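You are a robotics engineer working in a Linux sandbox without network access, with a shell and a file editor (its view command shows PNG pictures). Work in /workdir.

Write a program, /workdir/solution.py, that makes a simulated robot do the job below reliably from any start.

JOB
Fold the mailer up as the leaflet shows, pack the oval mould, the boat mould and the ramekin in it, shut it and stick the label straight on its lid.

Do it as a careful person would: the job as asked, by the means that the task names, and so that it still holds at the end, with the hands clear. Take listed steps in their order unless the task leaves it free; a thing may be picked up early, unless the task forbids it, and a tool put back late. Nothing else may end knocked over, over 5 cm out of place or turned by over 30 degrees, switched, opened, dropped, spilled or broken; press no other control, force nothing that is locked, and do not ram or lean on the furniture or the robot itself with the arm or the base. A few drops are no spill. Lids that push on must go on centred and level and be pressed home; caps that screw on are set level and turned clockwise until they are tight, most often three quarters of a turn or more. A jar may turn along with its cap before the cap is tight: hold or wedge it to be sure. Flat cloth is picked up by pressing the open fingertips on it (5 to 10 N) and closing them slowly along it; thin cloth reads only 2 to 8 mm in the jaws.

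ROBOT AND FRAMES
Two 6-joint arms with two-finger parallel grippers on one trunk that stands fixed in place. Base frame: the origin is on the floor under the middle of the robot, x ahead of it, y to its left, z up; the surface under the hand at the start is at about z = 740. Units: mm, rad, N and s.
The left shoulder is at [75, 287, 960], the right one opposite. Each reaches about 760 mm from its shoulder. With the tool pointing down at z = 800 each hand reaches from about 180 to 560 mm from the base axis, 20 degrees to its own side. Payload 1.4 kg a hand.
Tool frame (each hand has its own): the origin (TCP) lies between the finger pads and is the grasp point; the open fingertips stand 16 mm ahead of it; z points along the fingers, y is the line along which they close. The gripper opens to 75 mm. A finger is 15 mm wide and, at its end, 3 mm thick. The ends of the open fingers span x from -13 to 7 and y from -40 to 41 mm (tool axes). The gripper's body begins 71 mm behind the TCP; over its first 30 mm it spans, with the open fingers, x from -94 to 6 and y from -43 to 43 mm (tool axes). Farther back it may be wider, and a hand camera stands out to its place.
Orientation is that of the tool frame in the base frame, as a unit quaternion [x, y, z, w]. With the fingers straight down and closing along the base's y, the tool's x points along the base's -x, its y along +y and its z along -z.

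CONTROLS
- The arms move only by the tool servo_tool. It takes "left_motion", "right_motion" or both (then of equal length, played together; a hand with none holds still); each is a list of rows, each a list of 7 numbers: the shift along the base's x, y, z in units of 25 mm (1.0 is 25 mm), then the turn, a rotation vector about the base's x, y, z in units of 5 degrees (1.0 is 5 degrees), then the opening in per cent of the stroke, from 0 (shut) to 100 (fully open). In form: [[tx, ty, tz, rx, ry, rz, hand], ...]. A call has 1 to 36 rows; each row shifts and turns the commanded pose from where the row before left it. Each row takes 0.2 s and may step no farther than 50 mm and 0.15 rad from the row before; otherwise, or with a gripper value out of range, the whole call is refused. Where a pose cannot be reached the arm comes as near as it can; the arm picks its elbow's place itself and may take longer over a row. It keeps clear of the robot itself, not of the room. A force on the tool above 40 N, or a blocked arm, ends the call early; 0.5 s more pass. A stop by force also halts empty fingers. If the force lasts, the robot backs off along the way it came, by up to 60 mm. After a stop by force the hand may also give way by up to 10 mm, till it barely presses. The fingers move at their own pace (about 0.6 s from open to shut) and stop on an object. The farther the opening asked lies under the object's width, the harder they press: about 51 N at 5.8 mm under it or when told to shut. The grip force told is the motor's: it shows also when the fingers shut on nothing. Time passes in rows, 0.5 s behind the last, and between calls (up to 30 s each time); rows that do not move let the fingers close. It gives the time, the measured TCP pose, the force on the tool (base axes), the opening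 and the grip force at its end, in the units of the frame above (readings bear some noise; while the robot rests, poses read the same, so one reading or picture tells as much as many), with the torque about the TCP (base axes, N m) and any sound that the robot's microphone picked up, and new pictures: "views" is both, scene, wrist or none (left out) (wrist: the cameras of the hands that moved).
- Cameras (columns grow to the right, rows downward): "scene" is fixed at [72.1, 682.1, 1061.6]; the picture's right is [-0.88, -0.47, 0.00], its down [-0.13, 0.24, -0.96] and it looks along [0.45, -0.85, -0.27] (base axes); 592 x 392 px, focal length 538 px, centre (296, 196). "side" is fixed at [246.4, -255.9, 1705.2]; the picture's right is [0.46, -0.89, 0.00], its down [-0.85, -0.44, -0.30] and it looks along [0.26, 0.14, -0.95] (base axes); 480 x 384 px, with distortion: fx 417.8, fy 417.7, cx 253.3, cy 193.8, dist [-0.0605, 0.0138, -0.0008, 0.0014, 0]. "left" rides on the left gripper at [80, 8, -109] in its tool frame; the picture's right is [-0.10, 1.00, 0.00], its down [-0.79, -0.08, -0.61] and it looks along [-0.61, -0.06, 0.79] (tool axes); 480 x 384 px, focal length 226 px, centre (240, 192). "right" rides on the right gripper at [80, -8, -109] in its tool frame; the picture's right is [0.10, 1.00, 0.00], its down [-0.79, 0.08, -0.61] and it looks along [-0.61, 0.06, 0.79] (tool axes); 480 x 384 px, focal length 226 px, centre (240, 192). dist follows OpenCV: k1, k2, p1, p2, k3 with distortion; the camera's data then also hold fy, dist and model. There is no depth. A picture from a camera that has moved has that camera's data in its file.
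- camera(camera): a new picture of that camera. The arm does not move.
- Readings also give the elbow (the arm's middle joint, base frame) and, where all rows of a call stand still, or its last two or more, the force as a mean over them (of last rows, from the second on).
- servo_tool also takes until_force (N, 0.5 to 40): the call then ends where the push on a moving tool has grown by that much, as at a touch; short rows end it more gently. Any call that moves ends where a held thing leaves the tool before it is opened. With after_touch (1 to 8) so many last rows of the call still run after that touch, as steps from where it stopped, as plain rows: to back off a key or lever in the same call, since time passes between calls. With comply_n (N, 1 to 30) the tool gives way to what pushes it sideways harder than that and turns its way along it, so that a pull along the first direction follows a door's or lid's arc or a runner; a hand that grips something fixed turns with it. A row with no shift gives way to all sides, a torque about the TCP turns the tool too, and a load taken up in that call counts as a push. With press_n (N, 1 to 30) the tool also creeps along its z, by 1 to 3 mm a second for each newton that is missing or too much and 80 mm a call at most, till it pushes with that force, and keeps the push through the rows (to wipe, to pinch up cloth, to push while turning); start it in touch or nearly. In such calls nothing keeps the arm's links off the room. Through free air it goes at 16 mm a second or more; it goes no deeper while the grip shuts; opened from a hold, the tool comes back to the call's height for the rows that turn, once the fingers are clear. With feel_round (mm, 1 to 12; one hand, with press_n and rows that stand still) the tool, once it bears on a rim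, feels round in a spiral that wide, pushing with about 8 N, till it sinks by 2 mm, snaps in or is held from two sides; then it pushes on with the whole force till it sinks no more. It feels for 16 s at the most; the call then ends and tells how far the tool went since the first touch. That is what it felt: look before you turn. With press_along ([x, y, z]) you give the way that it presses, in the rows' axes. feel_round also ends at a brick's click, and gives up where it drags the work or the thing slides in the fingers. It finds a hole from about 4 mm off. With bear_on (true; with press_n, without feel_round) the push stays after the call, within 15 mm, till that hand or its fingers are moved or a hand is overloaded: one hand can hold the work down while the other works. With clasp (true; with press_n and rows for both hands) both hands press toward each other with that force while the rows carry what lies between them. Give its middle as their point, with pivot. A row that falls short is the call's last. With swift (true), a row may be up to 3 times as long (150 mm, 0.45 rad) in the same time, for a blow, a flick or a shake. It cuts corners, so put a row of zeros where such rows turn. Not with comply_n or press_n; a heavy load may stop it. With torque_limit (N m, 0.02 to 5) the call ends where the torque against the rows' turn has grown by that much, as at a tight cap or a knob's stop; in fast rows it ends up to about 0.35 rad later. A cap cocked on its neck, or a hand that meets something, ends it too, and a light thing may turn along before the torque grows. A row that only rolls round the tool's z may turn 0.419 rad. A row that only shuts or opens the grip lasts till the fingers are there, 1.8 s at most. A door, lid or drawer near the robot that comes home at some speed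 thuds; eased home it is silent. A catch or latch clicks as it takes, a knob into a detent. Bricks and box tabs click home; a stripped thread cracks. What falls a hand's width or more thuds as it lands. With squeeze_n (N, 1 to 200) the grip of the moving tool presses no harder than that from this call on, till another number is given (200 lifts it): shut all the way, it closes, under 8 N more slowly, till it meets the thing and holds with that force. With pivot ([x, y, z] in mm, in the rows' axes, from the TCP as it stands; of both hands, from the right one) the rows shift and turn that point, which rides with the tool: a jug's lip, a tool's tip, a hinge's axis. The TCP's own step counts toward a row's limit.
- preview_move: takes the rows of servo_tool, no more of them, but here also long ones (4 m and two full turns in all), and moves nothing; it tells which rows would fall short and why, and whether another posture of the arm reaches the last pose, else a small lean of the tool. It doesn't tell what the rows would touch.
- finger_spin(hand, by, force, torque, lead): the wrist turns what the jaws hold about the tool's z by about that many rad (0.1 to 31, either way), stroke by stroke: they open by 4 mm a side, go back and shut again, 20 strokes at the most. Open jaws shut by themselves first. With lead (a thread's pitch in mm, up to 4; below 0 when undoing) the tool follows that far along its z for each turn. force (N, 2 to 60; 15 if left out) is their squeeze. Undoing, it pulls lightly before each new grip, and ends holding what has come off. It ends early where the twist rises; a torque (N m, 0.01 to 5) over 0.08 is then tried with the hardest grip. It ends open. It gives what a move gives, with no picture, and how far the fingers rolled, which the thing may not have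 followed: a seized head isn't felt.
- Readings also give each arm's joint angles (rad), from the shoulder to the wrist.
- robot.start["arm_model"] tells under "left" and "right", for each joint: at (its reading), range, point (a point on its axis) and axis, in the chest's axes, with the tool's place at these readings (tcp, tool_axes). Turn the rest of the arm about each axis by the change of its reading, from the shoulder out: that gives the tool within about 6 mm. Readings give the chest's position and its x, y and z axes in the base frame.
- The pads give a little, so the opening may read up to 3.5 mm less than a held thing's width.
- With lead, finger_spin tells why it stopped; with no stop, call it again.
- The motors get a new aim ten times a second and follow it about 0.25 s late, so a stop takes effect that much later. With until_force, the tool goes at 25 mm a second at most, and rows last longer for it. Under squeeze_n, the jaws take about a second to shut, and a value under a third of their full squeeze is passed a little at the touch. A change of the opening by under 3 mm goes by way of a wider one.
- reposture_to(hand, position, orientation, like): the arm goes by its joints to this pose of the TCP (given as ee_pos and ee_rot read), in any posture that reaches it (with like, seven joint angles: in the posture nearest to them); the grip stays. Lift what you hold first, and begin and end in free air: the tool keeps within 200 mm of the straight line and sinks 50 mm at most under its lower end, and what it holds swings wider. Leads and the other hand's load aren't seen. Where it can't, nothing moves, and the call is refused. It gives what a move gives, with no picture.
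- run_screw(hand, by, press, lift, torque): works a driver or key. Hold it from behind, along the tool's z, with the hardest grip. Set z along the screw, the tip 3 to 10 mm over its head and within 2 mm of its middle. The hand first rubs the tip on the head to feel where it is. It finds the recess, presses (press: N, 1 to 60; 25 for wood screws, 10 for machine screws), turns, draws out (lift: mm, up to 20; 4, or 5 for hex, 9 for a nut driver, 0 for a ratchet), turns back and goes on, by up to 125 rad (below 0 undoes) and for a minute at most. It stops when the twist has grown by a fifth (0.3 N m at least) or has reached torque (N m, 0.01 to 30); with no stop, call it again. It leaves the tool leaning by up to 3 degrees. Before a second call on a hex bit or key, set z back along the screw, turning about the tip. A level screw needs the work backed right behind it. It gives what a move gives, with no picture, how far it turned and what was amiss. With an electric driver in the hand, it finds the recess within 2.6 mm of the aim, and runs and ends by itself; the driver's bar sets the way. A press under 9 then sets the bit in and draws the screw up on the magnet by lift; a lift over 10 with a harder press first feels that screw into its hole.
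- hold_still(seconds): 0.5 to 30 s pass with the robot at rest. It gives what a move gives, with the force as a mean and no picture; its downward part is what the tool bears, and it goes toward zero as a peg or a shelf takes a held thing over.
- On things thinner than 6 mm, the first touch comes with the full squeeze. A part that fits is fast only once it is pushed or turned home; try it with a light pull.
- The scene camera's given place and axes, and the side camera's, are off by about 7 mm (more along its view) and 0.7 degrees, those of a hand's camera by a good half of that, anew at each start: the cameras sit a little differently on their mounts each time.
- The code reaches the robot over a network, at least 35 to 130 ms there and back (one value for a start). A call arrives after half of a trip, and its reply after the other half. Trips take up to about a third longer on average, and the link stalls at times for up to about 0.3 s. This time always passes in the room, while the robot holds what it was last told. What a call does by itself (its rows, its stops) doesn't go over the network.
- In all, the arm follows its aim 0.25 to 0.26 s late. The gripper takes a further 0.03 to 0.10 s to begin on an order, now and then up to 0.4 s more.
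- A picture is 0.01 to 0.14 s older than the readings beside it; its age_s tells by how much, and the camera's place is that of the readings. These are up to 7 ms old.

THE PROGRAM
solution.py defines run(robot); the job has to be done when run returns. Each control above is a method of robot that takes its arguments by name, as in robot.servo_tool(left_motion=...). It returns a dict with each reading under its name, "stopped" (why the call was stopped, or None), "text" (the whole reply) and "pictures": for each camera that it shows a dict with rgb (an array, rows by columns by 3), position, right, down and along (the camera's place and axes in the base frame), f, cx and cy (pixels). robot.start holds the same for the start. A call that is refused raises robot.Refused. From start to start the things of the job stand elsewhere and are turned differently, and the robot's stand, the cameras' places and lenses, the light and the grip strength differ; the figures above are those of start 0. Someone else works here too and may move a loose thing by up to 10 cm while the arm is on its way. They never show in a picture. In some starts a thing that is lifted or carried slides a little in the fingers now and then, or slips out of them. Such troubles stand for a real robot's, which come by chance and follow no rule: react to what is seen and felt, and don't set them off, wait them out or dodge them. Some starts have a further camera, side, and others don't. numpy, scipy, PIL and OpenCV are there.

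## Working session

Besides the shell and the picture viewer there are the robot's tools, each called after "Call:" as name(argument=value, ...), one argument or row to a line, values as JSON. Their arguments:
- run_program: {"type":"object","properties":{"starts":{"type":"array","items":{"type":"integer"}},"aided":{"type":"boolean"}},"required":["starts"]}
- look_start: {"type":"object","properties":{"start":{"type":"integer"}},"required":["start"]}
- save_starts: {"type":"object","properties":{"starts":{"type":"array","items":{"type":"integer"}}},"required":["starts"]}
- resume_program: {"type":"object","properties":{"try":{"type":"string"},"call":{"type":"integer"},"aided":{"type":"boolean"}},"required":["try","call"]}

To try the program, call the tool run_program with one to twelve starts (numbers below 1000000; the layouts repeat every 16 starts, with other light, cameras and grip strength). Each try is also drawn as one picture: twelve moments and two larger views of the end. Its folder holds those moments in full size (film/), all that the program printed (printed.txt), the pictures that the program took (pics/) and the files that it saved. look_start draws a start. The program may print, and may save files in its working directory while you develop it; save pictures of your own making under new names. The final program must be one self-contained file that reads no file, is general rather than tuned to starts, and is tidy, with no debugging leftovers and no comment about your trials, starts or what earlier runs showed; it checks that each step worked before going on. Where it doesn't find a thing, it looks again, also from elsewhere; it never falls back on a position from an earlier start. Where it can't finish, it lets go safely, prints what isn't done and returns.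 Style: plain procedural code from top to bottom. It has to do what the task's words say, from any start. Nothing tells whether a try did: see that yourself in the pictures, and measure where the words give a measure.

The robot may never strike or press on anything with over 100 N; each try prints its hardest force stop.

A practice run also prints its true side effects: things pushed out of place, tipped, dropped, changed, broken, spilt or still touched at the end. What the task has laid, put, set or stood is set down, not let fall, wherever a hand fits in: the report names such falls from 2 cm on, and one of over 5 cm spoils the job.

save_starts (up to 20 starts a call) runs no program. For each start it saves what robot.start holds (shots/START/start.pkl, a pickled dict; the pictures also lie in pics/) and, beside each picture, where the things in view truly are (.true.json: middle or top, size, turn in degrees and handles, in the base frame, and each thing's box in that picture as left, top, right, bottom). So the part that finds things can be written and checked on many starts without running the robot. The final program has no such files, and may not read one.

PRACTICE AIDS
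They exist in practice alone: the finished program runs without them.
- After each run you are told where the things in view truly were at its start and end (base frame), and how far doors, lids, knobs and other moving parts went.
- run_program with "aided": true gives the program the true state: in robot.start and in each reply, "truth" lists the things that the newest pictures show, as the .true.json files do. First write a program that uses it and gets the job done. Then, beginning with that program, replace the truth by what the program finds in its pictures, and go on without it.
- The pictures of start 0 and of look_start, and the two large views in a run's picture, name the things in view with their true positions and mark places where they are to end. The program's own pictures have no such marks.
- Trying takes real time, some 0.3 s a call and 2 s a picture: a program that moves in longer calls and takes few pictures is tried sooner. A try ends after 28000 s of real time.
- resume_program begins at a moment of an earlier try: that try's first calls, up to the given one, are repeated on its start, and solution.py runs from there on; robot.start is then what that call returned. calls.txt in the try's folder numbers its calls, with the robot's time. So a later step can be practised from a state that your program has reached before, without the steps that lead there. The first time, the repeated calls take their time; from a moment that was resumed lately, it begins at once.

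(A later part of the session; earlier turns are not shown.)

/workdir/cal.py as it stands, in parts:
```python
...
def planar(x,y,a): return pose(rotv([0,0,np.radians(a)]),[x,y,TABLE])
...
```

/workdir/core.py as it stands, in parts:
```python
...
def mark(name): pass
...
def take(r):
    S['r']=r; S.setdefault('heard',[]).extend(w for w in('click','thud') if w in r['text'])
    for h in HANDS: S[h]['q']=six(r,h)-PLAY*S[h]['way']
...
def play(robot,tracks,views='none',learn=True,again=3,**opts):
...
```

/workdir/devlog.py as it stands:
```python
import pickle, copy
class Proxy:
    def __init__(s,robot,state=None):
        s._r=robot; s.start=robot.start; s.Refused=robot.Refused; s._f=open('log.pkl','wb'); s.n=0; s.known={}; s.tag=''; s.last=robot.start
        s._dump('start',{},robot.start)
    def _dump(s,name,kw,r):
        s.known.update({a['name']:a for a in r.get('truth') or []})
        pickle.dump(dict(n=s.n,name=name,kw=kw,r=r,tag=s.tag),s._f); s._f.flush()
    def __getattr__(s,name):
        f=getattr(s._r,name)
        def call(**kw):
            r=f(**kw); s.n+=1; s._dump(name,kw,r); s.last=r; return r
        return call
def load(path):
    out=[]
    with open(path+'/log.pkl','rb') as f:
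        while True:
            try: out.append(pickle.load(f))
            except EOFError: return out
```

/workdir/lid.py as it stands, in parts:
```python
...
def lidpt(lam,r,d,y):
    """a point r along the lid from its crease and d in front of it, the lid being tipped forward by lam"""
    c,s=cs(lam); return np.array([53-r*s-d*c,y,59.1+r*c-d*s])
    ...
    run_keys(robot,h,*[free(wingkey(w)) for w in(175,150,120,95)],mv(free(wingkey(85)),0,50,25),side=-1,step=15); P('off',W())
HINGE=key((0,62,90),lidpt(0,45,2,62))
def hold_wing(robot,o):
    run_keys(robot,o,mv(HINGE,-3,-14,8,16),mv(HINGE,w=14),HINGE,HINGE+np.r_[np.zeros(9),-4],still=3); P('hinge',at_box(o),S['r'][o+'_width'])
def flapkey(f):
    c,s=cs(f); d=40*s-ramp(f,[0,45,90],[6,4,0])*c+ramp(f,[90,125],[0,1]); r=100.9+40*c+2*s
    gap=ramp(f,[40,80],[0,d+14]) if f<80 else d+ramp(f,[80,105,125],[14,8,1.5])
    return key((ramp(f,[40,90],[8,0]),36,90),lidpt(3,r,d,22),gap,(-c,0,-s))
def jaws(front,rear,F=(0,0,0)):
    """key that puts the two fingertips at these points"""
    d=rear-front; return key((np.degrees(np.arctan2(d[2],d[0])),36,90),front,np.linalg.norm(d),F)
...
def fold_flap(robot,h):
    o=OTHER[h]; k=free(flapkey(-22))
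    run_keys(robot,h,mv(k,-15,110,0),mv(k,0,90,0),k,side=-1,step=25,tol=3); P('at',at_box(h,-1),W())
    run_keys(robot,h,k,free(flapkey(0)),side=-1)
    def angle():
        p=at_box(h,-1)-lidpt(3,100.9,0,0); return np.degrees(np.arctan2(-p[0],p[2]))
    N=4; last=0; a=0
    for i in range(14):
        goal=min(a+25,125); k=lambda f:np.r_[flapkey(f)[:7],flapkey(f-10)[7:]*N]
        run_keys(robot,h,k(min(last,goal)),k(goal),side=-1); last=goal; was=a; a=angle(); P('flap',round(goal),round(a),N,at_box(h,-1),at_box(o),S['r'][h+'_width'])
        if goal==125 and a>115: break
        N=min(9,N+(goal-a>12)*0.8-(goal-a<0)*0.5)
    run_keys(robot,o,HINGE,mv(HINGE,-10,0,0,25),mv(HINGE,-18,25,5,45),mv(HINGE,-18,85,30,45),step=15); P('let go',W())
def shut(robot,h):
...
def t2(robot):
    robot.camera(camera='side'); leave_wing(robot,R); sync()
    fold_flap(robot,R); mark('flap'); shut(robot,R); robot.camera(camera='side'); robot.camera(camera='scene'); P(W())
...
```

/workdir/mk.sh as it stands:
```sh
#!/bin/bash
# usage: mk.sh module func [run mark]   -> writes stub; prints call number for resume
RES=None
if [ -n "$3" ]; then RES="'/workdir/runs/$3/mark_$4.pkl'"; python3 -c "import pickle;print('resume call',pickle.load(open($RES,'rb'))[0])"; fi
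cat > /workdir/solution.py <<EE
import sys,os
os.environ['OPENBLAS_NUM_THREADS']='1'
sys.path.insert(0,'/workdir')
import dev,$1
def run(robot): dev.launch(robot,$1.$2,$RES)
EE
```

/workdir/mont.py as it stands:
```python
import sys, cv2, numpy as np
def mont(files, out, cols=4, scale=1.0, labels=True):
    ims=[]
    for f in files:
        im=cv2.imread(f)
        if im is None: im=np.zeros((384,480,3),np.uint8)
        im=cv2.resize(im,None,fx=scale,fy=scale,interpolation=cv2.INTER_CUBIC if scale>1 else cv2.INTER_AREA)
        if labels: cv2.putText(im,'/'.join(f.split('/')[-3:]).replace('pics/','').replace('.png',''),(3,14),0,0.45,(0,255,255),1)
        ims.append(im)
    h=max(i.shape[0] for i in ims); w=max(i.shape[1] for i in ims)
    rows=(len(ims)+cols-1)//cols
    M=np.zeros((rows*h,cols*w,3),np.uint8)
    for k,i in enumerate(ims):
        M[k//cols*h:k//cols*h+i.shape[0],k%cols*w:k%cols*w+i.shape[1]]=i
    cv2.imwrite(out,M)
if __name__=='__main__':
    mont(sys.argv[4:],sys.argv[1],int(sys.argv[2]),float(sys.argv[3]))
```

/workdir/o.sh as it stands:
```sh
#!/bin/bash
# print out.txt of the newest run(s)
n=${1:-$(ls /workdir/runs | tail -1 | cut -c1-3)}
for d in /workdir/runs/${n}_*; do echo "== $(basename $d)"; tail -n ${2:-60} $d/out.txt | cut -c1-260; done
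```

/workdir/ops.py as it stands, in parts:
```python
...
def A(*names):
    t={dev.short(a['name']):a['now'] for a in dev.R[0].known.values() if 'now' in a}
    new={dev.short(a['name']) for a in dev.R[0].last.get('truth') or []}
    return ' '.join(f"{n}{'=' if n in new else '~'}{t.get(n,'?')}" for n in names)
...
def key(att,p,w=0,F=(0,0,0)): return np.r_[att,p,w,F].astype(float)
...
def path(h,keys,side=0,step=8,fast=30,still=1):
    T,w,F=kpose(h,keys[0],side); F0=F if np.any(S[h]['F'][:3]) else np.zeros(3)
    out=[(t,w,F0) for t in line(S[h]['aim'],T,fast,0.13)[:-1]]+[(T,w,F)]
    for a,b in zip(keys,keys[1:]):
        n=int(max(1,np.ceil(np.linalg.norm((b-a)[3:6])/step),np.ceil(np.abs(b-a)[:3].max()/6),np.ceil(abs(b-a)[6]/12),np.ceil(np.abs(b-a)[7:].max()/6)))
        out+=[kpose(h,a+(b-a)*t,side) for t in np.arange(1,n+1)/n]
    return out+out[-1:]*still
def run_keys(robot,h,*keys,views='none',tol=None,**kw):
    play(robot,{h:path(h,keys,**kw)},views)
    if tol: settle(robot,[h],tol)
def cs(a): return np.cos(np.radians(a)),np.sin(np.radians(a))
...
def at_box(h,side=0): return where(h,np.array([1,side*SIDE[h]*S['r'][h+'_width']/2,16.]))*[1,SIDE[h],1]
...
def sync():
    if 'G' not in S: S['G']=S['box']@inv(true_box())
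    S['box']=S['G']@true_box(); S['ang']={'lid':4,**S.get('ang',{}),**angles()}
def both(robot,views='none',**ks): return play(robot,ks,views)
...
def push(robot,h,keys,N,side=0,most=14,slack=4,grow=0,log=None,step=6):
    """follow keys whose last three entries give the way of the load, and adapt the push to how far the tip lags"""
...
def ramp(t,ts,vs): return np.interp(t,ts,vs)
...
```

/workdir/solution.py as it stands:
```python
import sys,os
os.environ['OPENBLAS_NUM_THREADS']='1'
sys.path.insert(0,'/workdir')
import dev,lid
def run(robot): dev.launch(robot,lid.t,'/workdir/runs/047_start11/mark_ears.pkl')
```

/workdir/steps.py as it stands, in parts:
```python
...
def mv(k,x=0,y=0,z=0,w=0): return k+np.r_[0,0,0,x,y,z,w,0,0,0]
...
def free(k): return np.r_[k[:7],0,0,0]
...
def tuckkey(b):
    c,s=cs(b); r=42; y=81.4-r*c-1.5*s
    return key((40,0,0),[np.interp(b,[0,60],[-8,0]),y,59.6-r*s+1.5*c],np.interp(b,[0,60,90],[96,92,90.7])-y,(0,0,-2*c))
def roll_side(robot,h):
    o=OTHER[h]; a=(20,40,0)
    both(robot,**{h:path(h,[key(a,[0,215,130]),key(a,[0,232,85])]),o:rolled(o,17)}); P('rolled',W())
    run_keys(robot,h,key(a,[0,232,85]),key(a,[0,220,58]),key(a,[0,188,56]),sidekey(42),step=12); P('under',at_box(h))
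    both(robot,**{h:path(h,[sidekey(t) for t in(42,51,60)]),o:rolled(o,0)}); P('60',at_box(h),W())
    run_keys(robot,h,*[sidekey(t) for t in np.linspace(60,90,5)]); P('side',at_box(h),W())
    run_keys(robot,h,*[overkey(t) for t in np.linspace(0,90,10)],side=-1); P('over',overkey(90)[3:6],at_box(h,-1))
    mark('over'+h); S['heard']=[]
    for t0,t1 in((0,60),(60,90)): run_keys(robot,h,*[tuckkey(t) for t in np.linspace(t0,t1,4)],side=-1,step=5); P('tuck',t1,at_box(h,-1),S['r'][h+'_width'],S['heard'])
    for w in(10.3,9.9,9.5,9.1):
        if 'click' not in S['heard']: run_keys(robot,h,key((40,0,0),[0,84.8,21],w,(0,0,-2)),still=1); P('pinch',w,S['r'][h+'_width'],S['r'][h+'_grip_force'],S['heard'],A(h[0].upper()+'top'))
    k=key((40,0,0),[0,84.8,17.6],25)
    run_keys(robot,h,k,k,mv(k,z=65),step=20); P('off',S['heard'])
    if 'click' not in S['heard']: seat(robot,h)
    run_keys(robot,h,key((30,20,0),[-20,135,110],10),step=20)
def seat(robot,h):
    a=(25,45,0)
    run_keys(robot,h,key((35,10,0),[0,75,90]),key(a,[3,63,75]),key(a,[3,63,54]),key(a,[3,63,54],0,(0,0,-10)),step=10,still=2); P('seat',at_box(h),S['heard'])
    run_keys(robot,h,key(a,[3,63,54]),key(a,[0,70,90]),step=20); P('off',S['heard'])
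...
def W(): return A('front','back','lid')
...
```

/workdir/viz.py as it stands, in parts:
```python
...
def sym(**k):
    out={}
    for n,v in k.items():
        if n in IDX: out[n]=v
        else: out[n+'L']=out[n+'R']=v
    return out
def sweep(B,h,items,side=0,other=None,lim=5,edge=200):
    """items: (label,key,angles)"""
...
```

```bash
cd /workdir && python3 - <<'E'
import re
s=open('steps.py').read()
a=s.index("    mark('over'+h)"); b=s.index("def seat(")
s=s[:a]+'''    mark('over'+h); tuck(robot,h,0)
    for _ in range(2):
        if 'click' in S['heard']: break
        run_keys(robot,h,key((40,30,0),[79,85,115],70)*0+key((40,30,0),[-8,79,115],70),key((40,30,0),[-8,77,73],70),key((40,13,0),[-8,42,56],52),tuckkey(35),side=-1); P('again',at_box(h,-1))
        tuck(robot,h,35)
    run_keys(robot,h,key((30,20,0),[-20,135,110],10),step=20)
def jaw(robot,h,w):
    r=robot.servo_tool(**{h+'_motion':[[0,0,0,0,0,0,float(w/0.75)]]}); S[h]['grip']=w; take(r)
    return r[h+'_width'],r[h+'_grip_force']
def tuck(robot,h,first):
    S['heard']=[]; w=10.8
    for t0,t1 in((first,60),(60,90)): run_keys(robot,h,*[tuckkey(t) for t in np.linspace(t0,t1,4)],side=-1,step=5); P('tuck',t1,at_box(h,-1),S['r'][h+'_width'],S['heard'])
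    width=S['r'][h+'_width']
    for _ in range(10):
        if 'click' in S['heard']: break
        w-=np.clip((width-10)*0.5,0.3,0.8); width,force=jaw(robot,h,w); P('pinch',round(w,1),width,force,S['heard'],A(h[0].upper()+'top'))
        if width<9.6 or width<10.4 and force<2.5: break
    k=key((40,0,0),[0,84.8,19],25)
    jaw(robot,h,25); run_keys(robot,h,k,mv(k,z=65),step=20); P('off',S['heard'])
    if 'click' not in S['heard']: seat(robot,h)
'''+s[b:]
s=s.replace("key((40,30,0),[79,85,115],70)*0+","")
open('steps.py','w').write(s)
s=open('lid.py').read()
a=s.index("def flapkey"); b=s.index("def jaws")
s=s[:a]+'''def flapkey(f):
    c,s=cs(f); d=34*s-ramp(f,[0,45,90],[6,4,0])*c+ramp(f,[90,125],[0,1]); r=100.9+34*c+2*s
    return key((ramp(f,[40,90],[10,0]),36,90),lidpt(3,r,d,22),ramp(f,[95,110,125],[46,40,30.5]),(-c,0,-s))
'''+s[b:]
a=s.index("    def angle()"); b=s.index("    run_keys(robot,o,HINGE,mv(HINGE,-10")
s=s[:a]+'''    push(robot,h,[flapkey(f) for f in(0,15,30,45,60,75,90,102,114,125)],4,side=-1,most=8,slack=5,log='flap',step=4); P('flap',at_box(o),S['r'][h+'_width'],S['r'][h+'_grip_force'])
'''+s[b:]
open('lid.py','w').write(s)
E
cat > t1.py <<'E'
from viz import *
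import lid,ops
from lid import *
B=planar(412,0,0)
base=sym(front=90,back=88,lid=3,outer=90,top=90,inner=90,fear=90,bear=90,wing=100)
sweep(B,R,[(f,flapkey(f),{**base,'flap':max(f,0)}) for f in(-22,0,30,60,90,110,125)],side=-1,other=HINGE)
E
python3 t1.py; grep -n pinch runs/054*/out.txt | head -4
```

```text
-22: f+/flap=-0  LR 
0: f+/flap=-3  LR 
30: f+/flap=-6  LR 
60: f+/flap=-6  LR 
90: f+/flap=-3 f-/lid=4  LR 
110: f+/flap=-2 f-/lid=1 f-/flap=2  LR 
125: f-/lid=-3 f-/flap=-2 f+/flap=-1  LR 
10:116 pinch 10.3 10.5 1.2 [] Rtop=70.4  @[402.0, 0.0, 742.0] 2 t0
11:117 pinch 9.9 9.9 0.1 [] Rtop=74.6 Rinner=105 Rtop=75 @[400.0, -1.0, 742.0] 1 t0
12:118 pinch 9.5 9.9 1.1 [] Rtop=76.3 Rinner=103 Rtop=76 @[399.0, -1.0, 742.0] 1 t0
13:119 pinch 9.1 9.4 2.6 [] Rtop=77.1  @[399.0, -1.0, 742.0] 1 t0
```

```bash
cd /workdir && ./mk.sh lid t 047_start11 ears
```

```text
resume call 106
```

Call:
resume_program(
  try="047_start11",
  call=106,
  aided=true,
)

```text
start 11: the program ran to its end; ended at 439 s after 105 calls; force stops 1, the hardest at 40 N; side effects: none; picture: runs/055_start11/film.png
truly, at the start (base frame, mm): mailer middle [427.0, -25.0, 741.0], turned -90.0 degrees; oval mould middle [450.0, -374.0, 749.0], turned -26.0 degrees; mailer inside top [431.0, -25.0, 743.0], turned -90.0 degrees; boat mould middle [470.0, 304.0, 748.0], turned 167.0 degrees; ramekin middle [577.0, 300.0, 751.0], turned 129.0 degrees; label middle [524.0, -355.0, 815.0], turned -90.0 degrees; mailer right front ear middle [348.0, -132.0, 741.0], turned to -0.0 degrees (shut 90.0, open 0.0); mailer left front ear middle [348.0, 83.0, 741.0], turned to -0.0 degrees (shut 90.0, open 0.0); mailer right wall top middle [427.0, -174.0, 741.0], turned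 to -0.0 degrees (shut 90.0, open 0.0); mailer right outer wall middle [427.0, -142.0, 741.0], turned to -0.0 degrees (shut 90.0, open 0.0); mailer right inner wall middle [427.0, -206.0, 741.0], turned to -0.0 degrees (shut 90.0, open 0.0); mailer left wall top middle [427.0, 125.0, 741.0], turned to -0.0 degrees (shut 90.0, open 0.0); mailer left outer wall middle [427.0, 93.0, 741.0], turned to -0.0 degrees (shut 90.0, open 0.0); mailer left inner wall middle [427.0, 157.0, 741.0], turned to -0.0 degrees (shut 90.0, open 0.0); mailer front wall middle [347.0, -24.0, 741.0], turned to -0.0 degrees (shut 90.0, open 0.0); mailer right back ear middle [506.0, -132.0, 741.0], turned to 0.0 degrees (shut 90.0, open 0.0)
truly, at the end (base frame, mm): mailer middle [370.0, 5.0, 741.0], turned -80.0 degrees; oval mould middle [450.0, -374.0, 749.0], turned -26.0 degrees; mailer inside top [374.0, 6.0, 743.0], turned -80.0 degrees; boat mould middle [470.0, 304.0, 748.0], turned 167.0 degrees; ramekin middle [577.0, 300.0, 751.0], turned 129.0 degrees; label middle [524.0, -355.0, 815.0], turned -90.0 degrees; mailer right lid wing middle [387.0, -68.0, 816.0], turned to 96.1 degrees (shut 90.0, open 0.0); mailer right wall top middle [385.0, -79.0, 799.0], turned to 91.1 degrees (shut 90.0, open 0.0); mailer tuck flap middle [330.0, -2.0, 849.0], turned to 76.6 degrees (shut 90.0, open 0.0); mailer right front ear middle [353.0, -84.0, 771.0], turned to 89.4 degrees (shut 90.0, open 0.0); mailer right outer wall middle [385.0, -82.0, 771.0], turned to 89.5 degrees (shut 90.0, open 0.0); mailer right inner wall middle [384.0, -75.0, 771.0], turned to 88.2 degrees (shut 90.0, open 0.0); mailer lid middle [388.0, 8.0, 832.0], turned to 53.6 degrees (shut 90.0, open 0.0); mailer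 right back ear middle [415.0, -73.0, 771.0], turned to 89.4 degrees (shut 90.0, open 0.0); mailer left lid wing middle [362.0, 77.0, 817.0], turned to 103.2 degrees (shut 90.0, open 0.0); mailer left wall top middle [355.0, 89.0, 800.0], turned to 81.0 degrees (shut 90.0, open 0.0)
truly, parts that move: mailer right front ear turns from 90 (shut) to 0 (open) degrees: -0 at the start, -0 to 89.6 on the way, 89.4 at the end; mailer left front ear turns from 90 (shut) to 0 (open) degrees: -0 at the start, -41.8 to 164 on the way, 89.5 at the end; mailer right wall top turns from 90 (shut) to 0 (open) degrees: -0 at the start, -0 to 98.6 on the way, 91.1 at the end; mailer right outer wall turns from 90 (shut) to 0 (open) degrees: -0 at the start, -0 to 90.1 on the way, 89.5 at the end; mailer right inner wall turns from 90 (shut) to 0 (open) degrees: -0 at the start, -0 to 111.9 on the way, 88.2 at the end; mailer left wall top turns from 90 (shut) to 0 (open) degrees: -0 at the start, -0 to 98.9 on the way, 81 at the end; mailer left outer wall turns from 90 (shut) to 0 (open) degrees: -0 at the start, -0 to 90.4 on the way, 89.6 at the end; mailer left inner wall turns from 90 (shut) to 0 (open) degrees: -0 at the start, -0 to 100.7 on the way, 98.6 at the end
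```

```bash
cd /workdir && ./o.sh "" 100 | grep -v -E ' (rolled|under|60|side|ear|wing|at) ' | cut -c1-150
```

```text
== 055_start11
112 over [-8.  39.  61.1] [-7.8 36.6 61.7] Rinner=12 Router=89 Rtop=86 @[400.0, 0.0, 742.0] 1 t0
112 MARK overright
114 tuck 90 [ 7.5 75.9 24.3] 11.1 [] Rinner=107 Rtop=70 @[404.0, 2.0, 741.0] 2 t0
115 pinch 10.2 9.0 13.9 [] Rtop=68.1 Rinner=112 Rtop=68 @[404.0, 1.0, 742.0] 2 t0
117 off [] Rinner=107 Rtop=70 @[404.0, 1.0, 742.0] 2 t0
118 seat [ 6.1 60.  49.2] []  @[404.0, 1.0, 742.0] 2 t0
119 off []  @[404.0, 1.0, 742.0] 2 t0
120 again [-6.9 54.6 24.3]  @[404.0, 1.0, 742.0] 2 t0
122 tuck 90 [ 5.4 76.9 14.7] 10.1 [] Rinner=103 Rtop=77 @[404.0, 1.0, 742.0] 2 t0
123 pinch 10.5 10.1 1.2 [] Rtop=77.2  @[404.0, 1.0, 742.0] 2 t0
125 off []  @[404.0, 1.0, 742.0] 2 t0
126 seat [ 7.1 64.6 50. ] ['click'] Rinner=88 Rtop=92 @[404.0, 1.0, 742.0] 2 t0
127 off ['click']  @[404.0, 1.0, 742.0] 2 t0
128 MARK sideR
136 grip [-51.   52.6  28.5] 2.1  @[402.0, -2.0, 742.0] 2 t0
142 off front=90.9 back~87.1 lid~? Lfear=86 @[405.0, -7.0, 742.0] 1 t0
147 over [-8.  39.  61.1] [-6.7 40.9 57.8] Lfear=89 Linner=11 Ltop=92 @[404.0, -5.0, 742.0] 1 t0
147 MARK overleft
149 STOP stopped in row 8 (left hand): the held thing left the tool; the comman
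150 tuck 90 [ 2.4 77.8 18.5] 10.9 [] Linner=99 Ltop=80 @[406.0, -6.0, 742.0] 2 t0
151 pinch 10.4 10.9 0.0 [] Ltop=80.3  @[405.0, -5.0, 742.0] 2 t0
152 pinch 9.9 10.9 0.3 ['click'] Ltop=80.4  @[405.0, -5.0, 742.0] 2 t0
154 off ['click']  @[405.0, -5.0, 742.0] 2 t0
155 MARK sideL
162 lid [ 55.5  44.2 133. ] 2.1 front~90.9 back~87.1 lid=4.4 lid=4 @[401.0, 6.0, 742.0] 2 t0
170 flat 5.7  @[402.0, 3.0, 742.0] 2 t0
171 hinge [ 51.3  57.3 106.6] 4.6  @[402.0, 5.0, 742.0] 2 t0
182 flat 5.5  @[403.0, 9.0, 744.0] 2 t2
182 MARK wings
183 off front~90.9 back=89.3 lid=1.7 Rwing=96 @[404.0, 8.0, 742.0] 3 t1
190 flap [ 42.3  22.  193. ] [ 54.3  51.2 196.3] N 4 lag 12.1 flap=9 lid=6 @[403.0, 14.0, 754.0] 3 t8
191 flap [ 42.3  22.  193. ] [ 53.5  50.4 196.2] N 5.3 lag 11.3  @[403.0, 14.0, 754.0] 3 t8
192 flap [ 42.3  22.  193. ] [ 50.9  50.4 195.6] N 6.5 lag 8.5  @[402.0, 14.0, 754.0] 2 t8
193 flap [ 33.2  22.  189.6] [ 40.7  51.  194.6] N 7.4 lag 8.5 flap=15 @[399.0, 16.0, 753.0] 0 t7
194 flap [ 25.2  22.  184.2] [ 33.6  52.2 191.9] N 8.0 lag 10.9 flap=18 @[397.0, 17.0, 752.0] -1 t6
195 STOP stopped in row 4 (right hand): the force on the tool passed its limit 
195 flap [ 18.7  22.  177.1] [ 31.7  30.6 177.3] N 8.0 lag 6.5 flap=36 lid=2 @[393.0, 15.0, 743.0] 0 t2
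196 flap [ 14.7  22.  168.9] [ -6.8  36.2 141.2] N 8.0 lag -32.2 flap=116 lid=1 @[393.0, 13.0, 742.0] 1 t1
197 flap [ 13.7  22.  160.1] [ -4.1  37.6 143.8] N 0.9 lag -16.2 flap=113 @[392.0, 13.0, 742.0] 1 t1
198 flap [ 14.4  22.  153. ] [  0.6  31.1 140.3] N 0.1 lag -9.5 flap=119 lid=2 @[391.0, 12.0, 744.0] 2 t3
199 flap [ 16.6  22.  146.2] [  5.1  20.1 138.2] N 0.1 lag -2.8 flap=124 lid=4 @[391.0, 12.0, 745.0] 2 t4
200 flap [ 19.8  22.  140.5] [ 11.   20.3 137.2] N 0.1 lag 2.1 flap=131 @[391.0, 12.0, 746.0] 2 t4
200 flap [ 42.1  61.9 107.3] 31.4 4.5  @[391.0, 12.0, 746.0] 2 t4
201 STOP stopped in row 4 (right hand): the held thing left the tool; the comma
202 let go front~90.9 back=90.3 lid=1.9 Lwing=156 flap=135 lid=2 @[418.0, 7.0, 744.0] 1 t3
202 MARK flap
203 close 20 [ 20.   36.   90.   -5.4  22.  123.   34.5] [-19.    5.7 120.2] [ 13.6   5.1 131.8] Lwing=144 back=91 flap=126 lid=23 @[400.0, 20.0, 741.
204 close 35 [ 35.   36.   90.  -19.9  22.  105.7  34.5] [-30.8   5.7 103.7] [ -2.8   4.8 123.4] lid=37 @[401.0, 20.0, 742.0] 2 t0
205 close 55 [ 38.4  36.   90.  -31.5  22.   78.   36. ] [-38.1   8.4  67. ] [-9.9  7.2 89.8] flap=111 lid=69 @[412.0, 18.0, 741.0] 4 t0
206 close 68 [ 41.8  36.   90.  -33.5  22.   58.5  38.5] [-28.7   6.4  62.5] [-2.2  6.2 89.5] flap=113 @[422.0, 20.0, 742.0] 4 t0
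207 wide [-15.5  17.7  71.4] flap=97 front=84 lid=78 @[375.0, 7.0, 741.0] 3 t0
208 shut [-16.2   2.2  61.2] [] back=86 flap=82 lid=97 @[369.0, 19.0, 741.0] 5 t0
209 done front~83.6 back~86.1 lid=53.6 Lwing=103 flap=77 lid=54 @[370.0, 5.0, 741.0] 10 t0
211 front~83.6 back~86.1 lid=53.6  @[370.0, 5.0, 741.0] 10 t0
211 MARK end
211 END real 321 cpu 5 sim None
```

```bash
cd /workdir && ls runs/055_start11/film | tr '\n' ' '; grep -E "^(184|185|186|187|188|189) " runs/055_start11/out.txt; python3 - <<'E'
import devlog
log=devlog.load('runs/055_start11')
for e in log:
    if e['n']+106 in range(204,212) or e['n'] in range(204,212):
        t=e['r'].get('truth') or []
        print(e['n'],e['r']['time_s'],{a['name'][7:]:a['now'] for a in t if 'now' in a and any(k in a['name'] for k in('lid','flap','front wall','back wall'))})
E
python3 mont.py /tmp/m.png 3 0.8 $(ls runs/055_start11/film/* | tail -3)
```

```text
00_222s.png 01_235s.png 02_262s.png 03_276s.png 04_293s.png 05_312s.png 06_348s.png 07_367s.png 08_388s.png 09_409s.png 10_439s.png 11_439s.png 188 at [ 80.3  54.3 193.1] front~90.9 back=89.3 lid=2.5  @[414.0, 7.0, 751.0] 9 t6
204 425.6 {'tuck flap': 126.0, 'lid': 37.3, 'right lid wing': 96.2, 'left lid wing': 143.7, 'front wall': 90.9}
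205 427.9 {'tuck flap': 110.9, 'lid': 68.8, 'front wall': 90.9, 'right lid wing': 96.2}
206 430.0 {'tuck flap': 112.8, 'lid': 68.2, 'front wall': 91.0, 'right lid wing': 96.2}
207 432.8 {'lid': 78.0, 'tuck flap': 96.8, 'right lid wing': 96.1, 'front wall': 83.7, 'back wall': 91.3}
208 435.2 {'lid': 96.6, 'tuck flap': 82.2, 'front wall': 83.6, 'right lid wing': 96.1, 'back wall': 86.1}
209 439.3 {'right lid wing': 96.1, 'tuck flap': 76.6, 'lid': 53.6, 'left lid wing': 103.2}Traceback (most recent call last):
  File "<stdin>", line 6, in <module>
KeyError: 'time_s'
```

View /tmp/m.png

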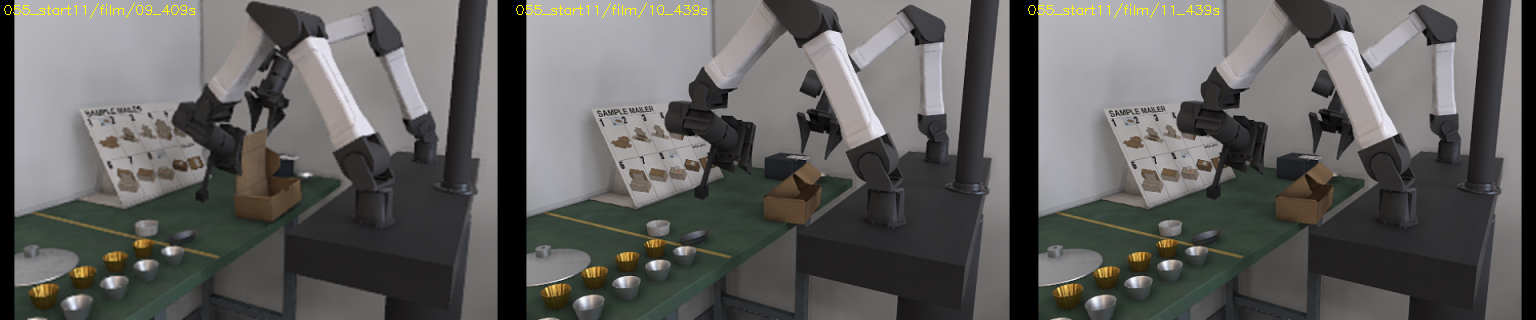

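```bash
cd /workdir && python3 - <<'E'
s=open('steps.py').read()
a=s.index("def jaw("); b=s.index("def seat(")
s=s[:a]+'''def jaw(robot,h,w,**opts):
    r=robot.servo_tool(**{h+'_motion':[[0,0,0,0,0,0,float(w/0.75)]]},**opts); S[h]['grip']=w; take(r)
    return r[h+'_width'],r[h+'_grip_force']
def tuck(robot,h,first):
    S['heard']=[]; log=lambda n:P(n,at_box(h,-1),S['r'][h+'_width'],S['r'][h+'_grip_force'],S['heard'],A(h[0].upper()+'top',h[0].upper()+'inner'))
    for t0,t1 in((first,60),(60,90)): run_keys(robot,h,*[tuckkey(t) for t in np.linspace(t0,t1,4)],side=-1,step=5)
    log('tuck'); jaw(robot,h,0,squeeze_n=12); log('hard')
    k=key((40,0,0),[0,84.8,19],0,(0,0,-2))
    for N,z in((5,-4),(2.5,-8)):
        jaw(robot,h,0,squeeze_n=N); log(N)
        play(robot,{h:path(h,[mv(k,z=z)],still=2)}); log('drag')
    jaw(robot,h,25,squeeze_n=200); run_keys(robot,h,free(mv(k,w=25)),free(mv(k,z=65,w=25)),step=20); log('off')
    seat(robot,h)
'''+s[b:]
open('steps.py','w').write(s)
s=open('lid.py').read()
a=s.index("HINGE=key"); b=s.index("def t2(")
s=s[:a]+'''HINGE=key((0,62,90),lidpt(0,42,2,63))
def load(k,F): return np.r_[k[:7],F]
def hold_wing(robot,o):
    run_keys(robot,o,mv(HINGE,-3,-14,8,16),mv(HINGE,w=14),HINGE,load(HINGE,(0,0,-4)),still=3); P('hinge',at_box(o),S['r'][o+'_width'])
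def flapkey(f):
    c,s=cs(f); rho=ramp(f,[30,90],[34,29]); d=rho*s-ramp(f,[0,45,90],[6,5,0])*c+ramp(f,[90,115],[0,1]); r=100.9+rho*c+2*s
    return key((0,36,90),lidpt(3,r,d,22),ramp(f,[90,114],[42,29.5]),(-c,0,-s))
def jaws(front,rear,F=(0,0,0)):
    """key that puts the two fingertips at these points"""
    d=rear-front; return key((np.degrees(np.arctan2(d[2],d[0])),36,90),front,np.linalg.norm(d),F)
def roofkey(lam):
    return jaws(lidpt(lam,89.5,27.5,22),lidpt(lam,ramp(lam,[30,66],[89.5,74]),-1.5,22),(0,0,-ramp(lam,[20,60],[5,2.5])))
def fold_flap(robot,h):
    o=OTHER[h]; k=free(flapkey(-30))
    run_keys(robot,h,mv(k,-15,110,0),mv(k,0,90,0),k,side=-1,step=25,tol=3); P('at',at_box(h,-1),W())
    run_keys(robot,h,k,free(flapkey(0)),side=-1); N=4.5; fs=(0,20,40,58,75,90,102,114)
    for a,b in zip(fs,fs[1:]):
        for _ in range(3):
            k=lambda f:load(flapkey(f),flapkey(f)[7:]*N)
            both(robot,**{h:path(h,[k(a),k(b)],-1,4)[1:],o:path(o,[load(HINGE,(-0.8*k(b)[7],0,-4))])}); a=b
            lag=(k(b)[3:6]-at_box(h,-1))@flapkey(b)[7:]; P('flap',b,k(b)[3:6],at_box(h,-1),at_box(o),'N',round(N,1),'lag',round(lag,1))
            N=np.clip(N+0.12*lag,3,8)
            if lag<5: break
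    run_keys(robot,o,HINGE,mv(HINGE,-24,2,0,70),mv(HINGE,-24,2,0,70),mv(HINGE,-24,85,30,70),step=15); P('let go',W())
def presskey(lam,N=0,d=-1.5):
    c,s=cs(lam); return key((10,40,0),lidpt(lam,68,d,45),0,(-N*c,0,-N*s))
def shut(robot,h):
    o=OTHER[h]
    for a,b in((3,20),(20,35),(35,52),(52,66)):
        run_keys(robot,h,*[roofkey(t) for t in np.linspace(a,b,4)],side=-1); P('close',b,roofkey(b)[:7],at_box(h,-1),at_box(h,1))
    S['heard']=[]; sync()
    run_keys(robot,o,key((10,40,0),[-10,150,150]),presskey(66,0,-40),presskey(66,0,-8),step=20,tol=3)
    run_keys(robot,o,presskey(66,0,-8),presskey(69,3),still=2); P('held',at_box(o))
    k=free(roofkey(66)); k[3:6]=at_box(h,-1)
    run_keys(robot,h,mv(k,-4,0,2,10),mv(k,-25,15,40,25),mv(k,-40,100,80,25),side=-1,step=15); P('away',at_box(o))
    run_keys(robot,o,presskey(69,3),presskey(80,6),presskey(90,10),presskey(92,12),step=5,still=3); P('shut',at_box(o),S['heard'])
    run_keys(robot,o,presskey(90),presskey(90,0,-10),presskey(90,0,-50),mv(presskey(90,0,-70),0,80),step=10,still=5); P('done',W(),S['heard'])
'''+s[b:]
open('lid.py','w').write(s)
E
cat > t1.py <<'E'
from viz import *
import lid,ops
from lid import *
B=planar(412,0,0)
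base=sym(front=90,back=88,lid=3,outer=90,top=90,inner=90,fear=90,bear=90,wing=100)
sweep(B,R,[(f,flapkey(f),{**base,'flap':max(f,0)}) for f in(-30,0,60,114)],side=-1,other=HINGE,lim=8)
sweep(B,L,[(w,HINGE if w==172 else mv(HINGE,-24*t,2*t,0,70*t),{**base,'flap':114,'wingL':w}) for w,t in((172,0),(130,.3),(110,.6),(100,1))],other=flapkey(114),lim=8)
sweep(B,R,[(l,roofkey(l),{**base,'back':90,'flap':114,'lid':l}) for l in(3,30,50,66)],side=-1,other=presskey(66),lim=8)
sweep(B,L,[(l,presskey(l),{**base,'back':90,'flap':110,'lid':l}) for l in(66,90)],lim=8)
print([roofkey(l)[:7].round() for l in(3,30,50,66)])
E
python3 t1.py
```

```text
-30: f+/flap=6  LR 
0: f+/flap=-3  LR 
60: f+/flap=-6  LR 
114: f-/lid=-3 f-/flap=-2 f+/flap=-1  LR 
172: f+/wingL=-4 f+/lid=-3 f-/wingL=-2 f-/lid=-1 f-/flap=8  LR 
130: f-/wingL=-1 f+/wingL=-0 f+/lid=-0 f-/flap=6  LR 
110: f-/wingL=-3 f+/wingL=3 f+/lid=3  LR 
100: f+/lid=7  LR 
3: f+/flap=-4 f-/flap=0 f-/lid=1  LR 
30: f+/flap=-4 f-/lid=0 f-/flap=0  LR 
50: f+/flap=-4 f-/lid=0 f-/flap=6  LR 
66: f+/flap=-4 f-/lid=-1  LR 
66: f+/lid=-4 f-/lid=-2 
90: f+/lid=-3 f-/lid=-1 
[array([  3.,  36.,  90.,  21.,  22., 147.,  29.]), array([ 30.,  36.,  90., -16.,  22., 123.,  29.]), array([ 33.,  36.,  90., -33.,  22.,  96.,  30.]), array([ 38.,  36.,  90., -40.,  22.,  70.,  33.])]
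```

```bash
cd /workdir && ./mk.sh lid t 047_start11 ears
```

```text
resume call 106
```

Call:
resume_program(
  try="047_start11",
  call=106,
  aided=true,
)

```text
start 11: the program ran to its end; ended at 542 s after 153 calls; force stops 0; side effects: sb box on the floor; picture: runs/056_start11/film.png
truly, at the start (base frame, mm): mailer middle [427.0, -25.0, 741.0], turned -90.0 degrees; oval mould middle [450.0, -374.0, 749.0], turned -26.0 degrees; mailer inside top [431.0, -25.0, 743.0], turned -90.0 degrees; boat mould middle [470.0, 304.0, 748.0], turned 167.0 degrees; ramekin middle [577.0, 300.0, 751.0], turned 129.0 degrees; label middle [524.0, -355.0, 815.0], turned -90.0 degrees; mailer right front ear middle [348.0, -132.0, 741.0], turned to -0.0 degrees (shut 90.0, open 0.0); mailer left front ear middle [348.0, 83.0, 741.0], turned to -0.0 degrees (shut 90.0, open 0.0); mailer right wall top middle [427.0, -174.0, 741.0], turned to -0.0 degrees (shut 90.0, open 0.0); mailer right outer wall middle [427.0, -142.0, 741.0], turned to -0.0 degrees (shut 90.0, open 0.0); mailer right inner wall middle [427.0, -206.0, 741.0], turned to -0.0 degrees (shut 90.0, open 0.0); mailer left wall top middle [427.0, 125.0, 741.0], turned to -0.0 degrees (shut 90.0, open 0.0); mailer left outer wall middle [427.0, 93.0, 741.0], turned to -0.0 degrees (shut 90.0, open 0.0); mailer left inner wall middle [427.0, 157.0, 741.0], turned to -0.0 degrees (shut 90.0, open 0.0); mailer front wall middle [347.0, -24.0, 741.0], turned to -0.0 degrees (shut 90.0, open 0.0); mailer right back ear middle [506.0, -132.0, 741.0], turned to 0.0 degrees (shut 90.0, open 0.0)
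truly, at the end (base frame, mm): mailer middle [311.0, 217.0, 53.0], turned -41.0 degrees; oval mould middle [450.0, -374.0, 749.0], turned -26.0 degrees; mailer inside top [312.0, 218.0, 49.0], turned -41.0 degrees; boat mould middle [487.0, 329.0, 748.0], turned -162.0 degrees; ramekin middle [577.0, 300.0, 751.0], turned 129.0 degrees; label middle [524.0, -355.0, 815.0], turned -90.0 degrees; plain silver cup middle [418.0, 400.0, 753.0], turned -128.0 degrees; fluted gold cup middle [494.0, 400.0, 753.0], turned -128.0 degrees; plain silver cup middle [418.0, 475.0, 753.0], turned -141.0 degrees; fluted gold cup middle [494.0, 475.0, 753.0], turned -141.0 degrees; plain silver cup middle [418.0, 550.0, 753.0], turned -154.0 degrees; fluted gold cup middle [494.0, 550.0, 753.0], turned -154.0 degrees; plain silver cup middle [418.0, 625.0, 753.0], turned -167.0 degrees; fluted gold cup middle [494.0, 625.0, 753.0], turned -167.0 degrees; cone drip cover middle [640.0, 545.0, 759.0], turned 180.0 degrees
truly, parts that move: mailer right front ear turns from 90 (shut) to 0 (open) degrees: -0 at the start, -0 to 162.5 on the way, 92.1 at the end; mailer left front ear turns from 90 (shut) to 0 (open) degrees: -0 at the start, -41.8 to -0 on the way, -33.6 at the end; mailer right wall top turns from 90 (shut) to 0 (open) degrees: -0 at the start, -47.2 to 98.7 on the way, 5 at the end; mailer right outer wall turns from 90 (shut) to 0 (open) degrees: -0 at the start, -0 to 91 on the way, 49.8 at the end; mailer right inner wall turns from 90 (shut) to 0 (open) degrees: -0 at the start, -2.7 to 113.2 on the way, 24.7 at the end; mailer left wall top turns from 90 (shut) to 0 (open) degrees: -0 at the start, -0 to 2.4 on the way, 0.6 at the end; mailer left outer wall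 turns from 90 (shut) to 0 (open) degrees: -0 at the start, -0 to 13.7 on the way, -0 at the end; mailer left inner wall turns from 90 (shut) to 0 (open) degrees: -0 at the start, -0 to 1.3 on the way, 0.7 at the end
```

```bash
cd /workdir && ./o.sh "" 100 | grep -v -E '^[0-9]+ (rolled|under|60|side|ear|wing|flat|grip) ' | cut -c1-150
```

```text
== 056_start11
223 unreachable left [556. 119. 849.] 105.1 [ 0.1  1.3  0.5  1.4  0.6 -2.1]
223 unreachable left [556. 119. 849.] 105.1 [ 0.1  1.3  0.5  1.4  0.6 -2.1]
223 unreachable left [556. 119. 849.] 105.1 [ 0.1  1.3  0.5  1.4  0.6 -2.1]
223 unreachable left [556. 119. 849.] 105.1 [ 0.1  1.3  0.5  1.4  0.6 -2.1]
223 unreachable left [556. 119. 849.] 105.1 [ 0.1  1.3  0.5  1.4  0.6 -2.1]
223 unreachable left [556. 119. 849.] 105.1 [ 0.1  1.3  0.5  1.4  0.6 -2.1]
223 CLIP left [0. 0. 0. 1. 0. 5.]
224 hinge [90.3 79.6 94.1] 0.4 Lwing=16 @[455.0, 89.0, 741.0] -31 t0
226 at [ 78.2 110.2 111. ] Lwing=12 lid=2 @[448.0, 80.0, 741.0] -21 t0
231 MARK wings
232 off front~78.9 back=92.7 lid=1.5  @[430.0, 99.0, 741.0] -33 t0
236 at [ 68.5  21.9 190.3] front~78.9 back=92.7 lid=1.5  @[429.0, 99.0, 741.0] -33 t0
237 unreachable left [530. 123. 849.] 131.0 [ 0.1  1.3  0.4  1.5  0.6 -2.1]
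237 unreachable left [530. 123. 849.] 131.0 [ 0.1  1.3  0.4  1.5  0.6 -2.1]
237 unreachable left [530. 123. 849.] 131.0 [ 0.1  1.3  0.4  1.5  0.6 -2.1]
237 unreachable left [530. 123. 849.] 131.0 [ 0.1  1.3  0.4  1.5  0.6 -2.1]
237 unreachable left [530. 123. 849.] 131.0 [ 0.1  1.3  0.4  1.5  0.6 -2.1]
237 CLIP left [0. 0. 0. 1. 0. 5.]
238 flap 20 [ 39.6  22.  192.1] [ 14.7  31.9 178.8] [93.7 90.1 69.8] N 4.5 lag -28.0  @[411.0, 110.0, 742.0] -41 t0
238 unreachable left [530. 123. 849.] 131.0 [ 0.1  1.3  0.4  1.5  0.6 -2.1]
238 unreachable left [530. 123. 849.] 131.0 [ 0.1  1.3  0.4  1.5  0.6 -2.1]
238 unreachable left [530. 123. 849.] 131.0 [ 0.1  1.3  0.4  1.5  0.6 -2.1]
238 unreachable left [530. 123. 849.] 131.0 [ 0.1  1.3  0.4  1.5  0.6 -2.1]
238 unreachable left [530. 123. 849.] 131.0 [ 0.1  1.3  0.4  1.5  0.6 -2.1]
238 CLIP left [0. 0. 0. 2. 0. 5.]
239 flap 40 [ 28.9  22.  185.6] [ 11.4  32.9 173.6] [92.6 90.8 69.8] N 3.0 lag -21.2  @[407.0, 111.0, 742.0] -43 t0
239 unreachable left [530. 123. 849.] 130.0 [ 0.1  1.3  0.4  1.5  0.6 -2.1]
239 unreachable left [530. 123. 849.] 130.0 [ 0.1  1.3  0.4  1.5  0.6 -2.1]
239 unreachable left [530. 123. 849.] 130.0 [ 0.1  1.3  0.4  1.5  0.6 -2.1]
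239 unreachable left [530. 123. 849.] 130.0 [ 0.1  1.3  0.4  1.5  0.6 -2.1]
239 CLIP left [0. 0. 0. 0. 0. 5.]
240 flap 58 [ 21.8  22.  177. ] [  9.1  36.7 156.9] [91.  89.9 71.9] N 3.0 lag -23.8  @[406.0, 111.0, 743.0] -44 t1
240 unreachable left [530. 123. 849.] 126.8 [ 0.1  1.3  0.5  1.5  0.6 -2.1]
240 unreachable left [530. 123. 849.] 126.8 [ 0.1  1.3  0.5  1.5  0.6 -2.1]
240 unreachable left [530. 123. 849.] 126.8 [ 0.1  1.3  0.5  1.5  0.6 -2.1]
240 unreachable left [530. 123. 849.] 126.8 [ 0.1  1.3  0.5  1.5  0.6 -2.1]
240 CLIP left [0. 0. 0. 0. 0. 5.]
241 flap 75 [ 18.5  22.  168.1] [ 11.1  38.4 146.2] [87.2 89.5 74.3] N 3.0 lag -23.1  @[402.0, 115.0, 742.0] -45 t0
241 unreachable left [530. 123. 849.] 122.9 [ 0.1  1.3  0.5  1.5  0.6 -2.1]
241 unreachable left [530. 123. 849.] 122.9 [ 0.1  1.3  0.5  1.5  0.6 -2.1]
241 unreachable left [530. 123. 849.] 122.9 [ 0.1  1.3  0.5  1.5  0.6 -2.1]
241 CLIP left [0. 0. 0. 0. 0. 4.]
242 flap 90 [ 18.7  22.  160.3] [ 13.2  36.1 137.9] [84.6 83.7 77.6] N 3.0 lag -22.4  @[401.0, 114.0, 742.0] -46 t0
242 unreachable left [530. 123. 849.] 119.8 [ 0.1  1.3  0.5  1.5  0.6 -2.1]
242 unreachable left [530. 123. 849.] 119.8 [ 0.1  1.3  0.5  1.5  0.6 -2.1]
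242 unreachable left [530. 123. 849.] 119.8 [ 0.1  1.3  0.5  1.5  0.6 -2.1]
242 CLIP left [0. 0. 0. 0. 0. 4.]
243 flap 102 [ 19.1  22.  154.3] [ 19.3  37.6 130. ] [79.4 81.7 76.6] N 3.0 lag -23.8  @[401.0, 114.0, 742.0] -46 t0
243 unreachable left [530. 123. 849.] 114.0 [ 0.1  1.2  0.6  1.5  0.6 -2.1]
243 unreachable left [530. 123. 849.] 114.0 [ 0.1  1.2  0.6  1.5  0.6 -2.1]
243 unreachable left [530. 123. 849.] 114.0 [ 0.1  1.2  0.6  1.5  0.6 -2.1]
243 CLIP left [0. 0. 0. 4. 0. 4.]
244 flap 114 [ 20.8  22.  148.5] [ 24.2  35.3 127.9] [73.2 78.2 75.2] N 3.0 lag -20.2  @[401.0, 114.0, 741.0] -46 t0
244 unreachable left [530. 123. 849.] 107.7 [ 0.1  1.2  0.6  1.5  0.6 -2.1]
244 unreachable left [527. 126. 849.] 110.1 [ 0.1  1.2  0.6  1.5  0.6 -2.1]
244 unreachable left [524. 128. 849.] 112.7 [ 0.1  1.2  0.6  1.5  0.6 -2.1]
244 unreachable left [521. 131. 849.] 115.4 [ 0.1  1.2  0.6  1.5  0.6 -2.1]
244 unreachable left [518. 133. 849.] 118.1 [ 0.1  1.2  0.6  1.5  0.6 -2.1]
244 unreachable left [515. 136. 849.] 121.0 [ 0.1  1.2  0.6  1.5  0.6 -2.1]
244 unreachable left [512. 138. 849.] 123.8 [ 0.1  1.2  0.6  1.5  0.6 -2.1]
244 unreachable left [512. 138. 849.] 123.8 [ 0.1  1.2  0.6  1.5  0.6 -2.1]
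244 unreachable left [519. 150. 854.] 125.4 [ 0.1  1.2  0.6  1.5  0.6 -2.1]
244 unreachable left [527. 161. 859.] 126.8 [ 0.1  1.2  0.6  1.5  0.6 -2.1]
244 unreachable left [535. 172. 864.] 128.2 [ 0.   1.2  0.6  1.5  0.6 -2.1]
244 unreachable left [543. 184. 869.] 129.8 [ 0.   1.2  0.6  1.5  0.6 -2.1]
244 unreachable left [551. 195. 874.] 131.4 [-0.   1.2  0.6  1.5  0.6 -2.1]
244 unreachable left [559. 206. 879.] 133.0 [-0.   1.2  0.6  1.5  0.6 -2.1]
244 unreachable left [559. 206. 879.] 133.0 [-0.   1.2  0.6  1.5  0.6 -2.1]
244 CLIP left [0. 0. 0. 7. 0. 5.]
245 let go front~78.9 back=92.7 lid=1.6  @[380.0, 111.0, 741.0] -38 t0
245 MARK flap
246 close 20 [ 20.   36.   90.   -3.5  22.  133.8  29. ] [ -5.7  38.5 111.9] [ 22.1  37.8 121.4] flap=2 lid=11 @[379.0, 119.0, 746.0] -32 t8
247 close 35 [ 30.8  36.   90.  -20.9  22.  116.6  29.1] [-23.5  38.9  83.4] [ 2.  37.1 98.1] back=90 lid=9 @[314.0, 145.0, 708.0] -32 t43
248 close 52 [ 33.9  36.   90.  -34.5  22.   92.5  30.5] [-36.7  35.1  67.4] [-11.9  33.7  83.3]  @[314.0, 146.0, 708.0] -32 t43
249 close 66 [ 37.9  36.   90.  -39.9  22.   70.4  32.9] [-42.7  33.6  46.6] [-16.7  32.   66.1]  @[315.0, 146.0, 709.0] -32 t43
249 unreachable left [547. 212. 881.] 165.2 [-0.1  1.2  0.5  1.5  0.7 -2.1]
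249 unreachable left [536. 218. 883.] 181.5 [-0.1  1.2  0.5  1.5  0.7 -2.1]
249 unreachable left [524. 224. 884.] 200.4 [-0.1  1.2  0.5  1.5  0.7 -2.1]
249 unreachable left [513. 230. 886.] 201.0 [-0.1  1.2  0.5  1.5  0.7 -1.9]
249 unreachable left [501. 235. 888.] 170.9 [-0.1  1.1  0.6  1.5  0.7 -1.8]
249 unreachable left [490. 241. 890.] 138.3 [-0.1  1.3  0.1  1.5  0.8 -1.7]
249 unreachable left [478. 247. 892.] 119.1 [-0.1  1.2  0.3  1.5  0.8 -1.6]
249 unreachable left [467. 252. 893.] 162.6 [-0.1  1.2  0.3  1.5  0.8 -1.4]
249 unreachable left [456. 258. 895.] 91.7 [-0.1  1.1  0.7  1.5  0.8 -1.3]
249 unreachable left [444. 263. 897.] 54.0 [-0.1  1.   0.9  1.5  0.8 -1.2]
249 unreachable left [433. 269. 899.] 30.0 [-0.1  0.9  1.   1.5  0.9 -1. ]
249 unreachable left [422. 274. 900.] 12.5 [-0.1  0.8  1.1  1.5  0.9 -0.9]
249 CLIP left [0. 0. 0. 7. 0. 5.]
254 held [-16.9  46.1  73.8]  @[311.0, 145.0, 701.0] -21 t46
255 away [-17.4  46.2  73.1]  @[311.0, 146.0, 701.0] -21 t47
256 shut [-16.9  64.3  25. ] ['thud']  @[311.0, 217.0, 53.0] 49 t87
257 done front~78.9 back~88.8 lid~8.8 ['thud']  @[311.0, 217.0, 53.0] 49 t87
259 front~78.9 back~88.8 lid~8.8  @[311.0, 217.0, 53.0] 49 t87
259 MARK end
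259 END real 435 cpu 13 sim None
```

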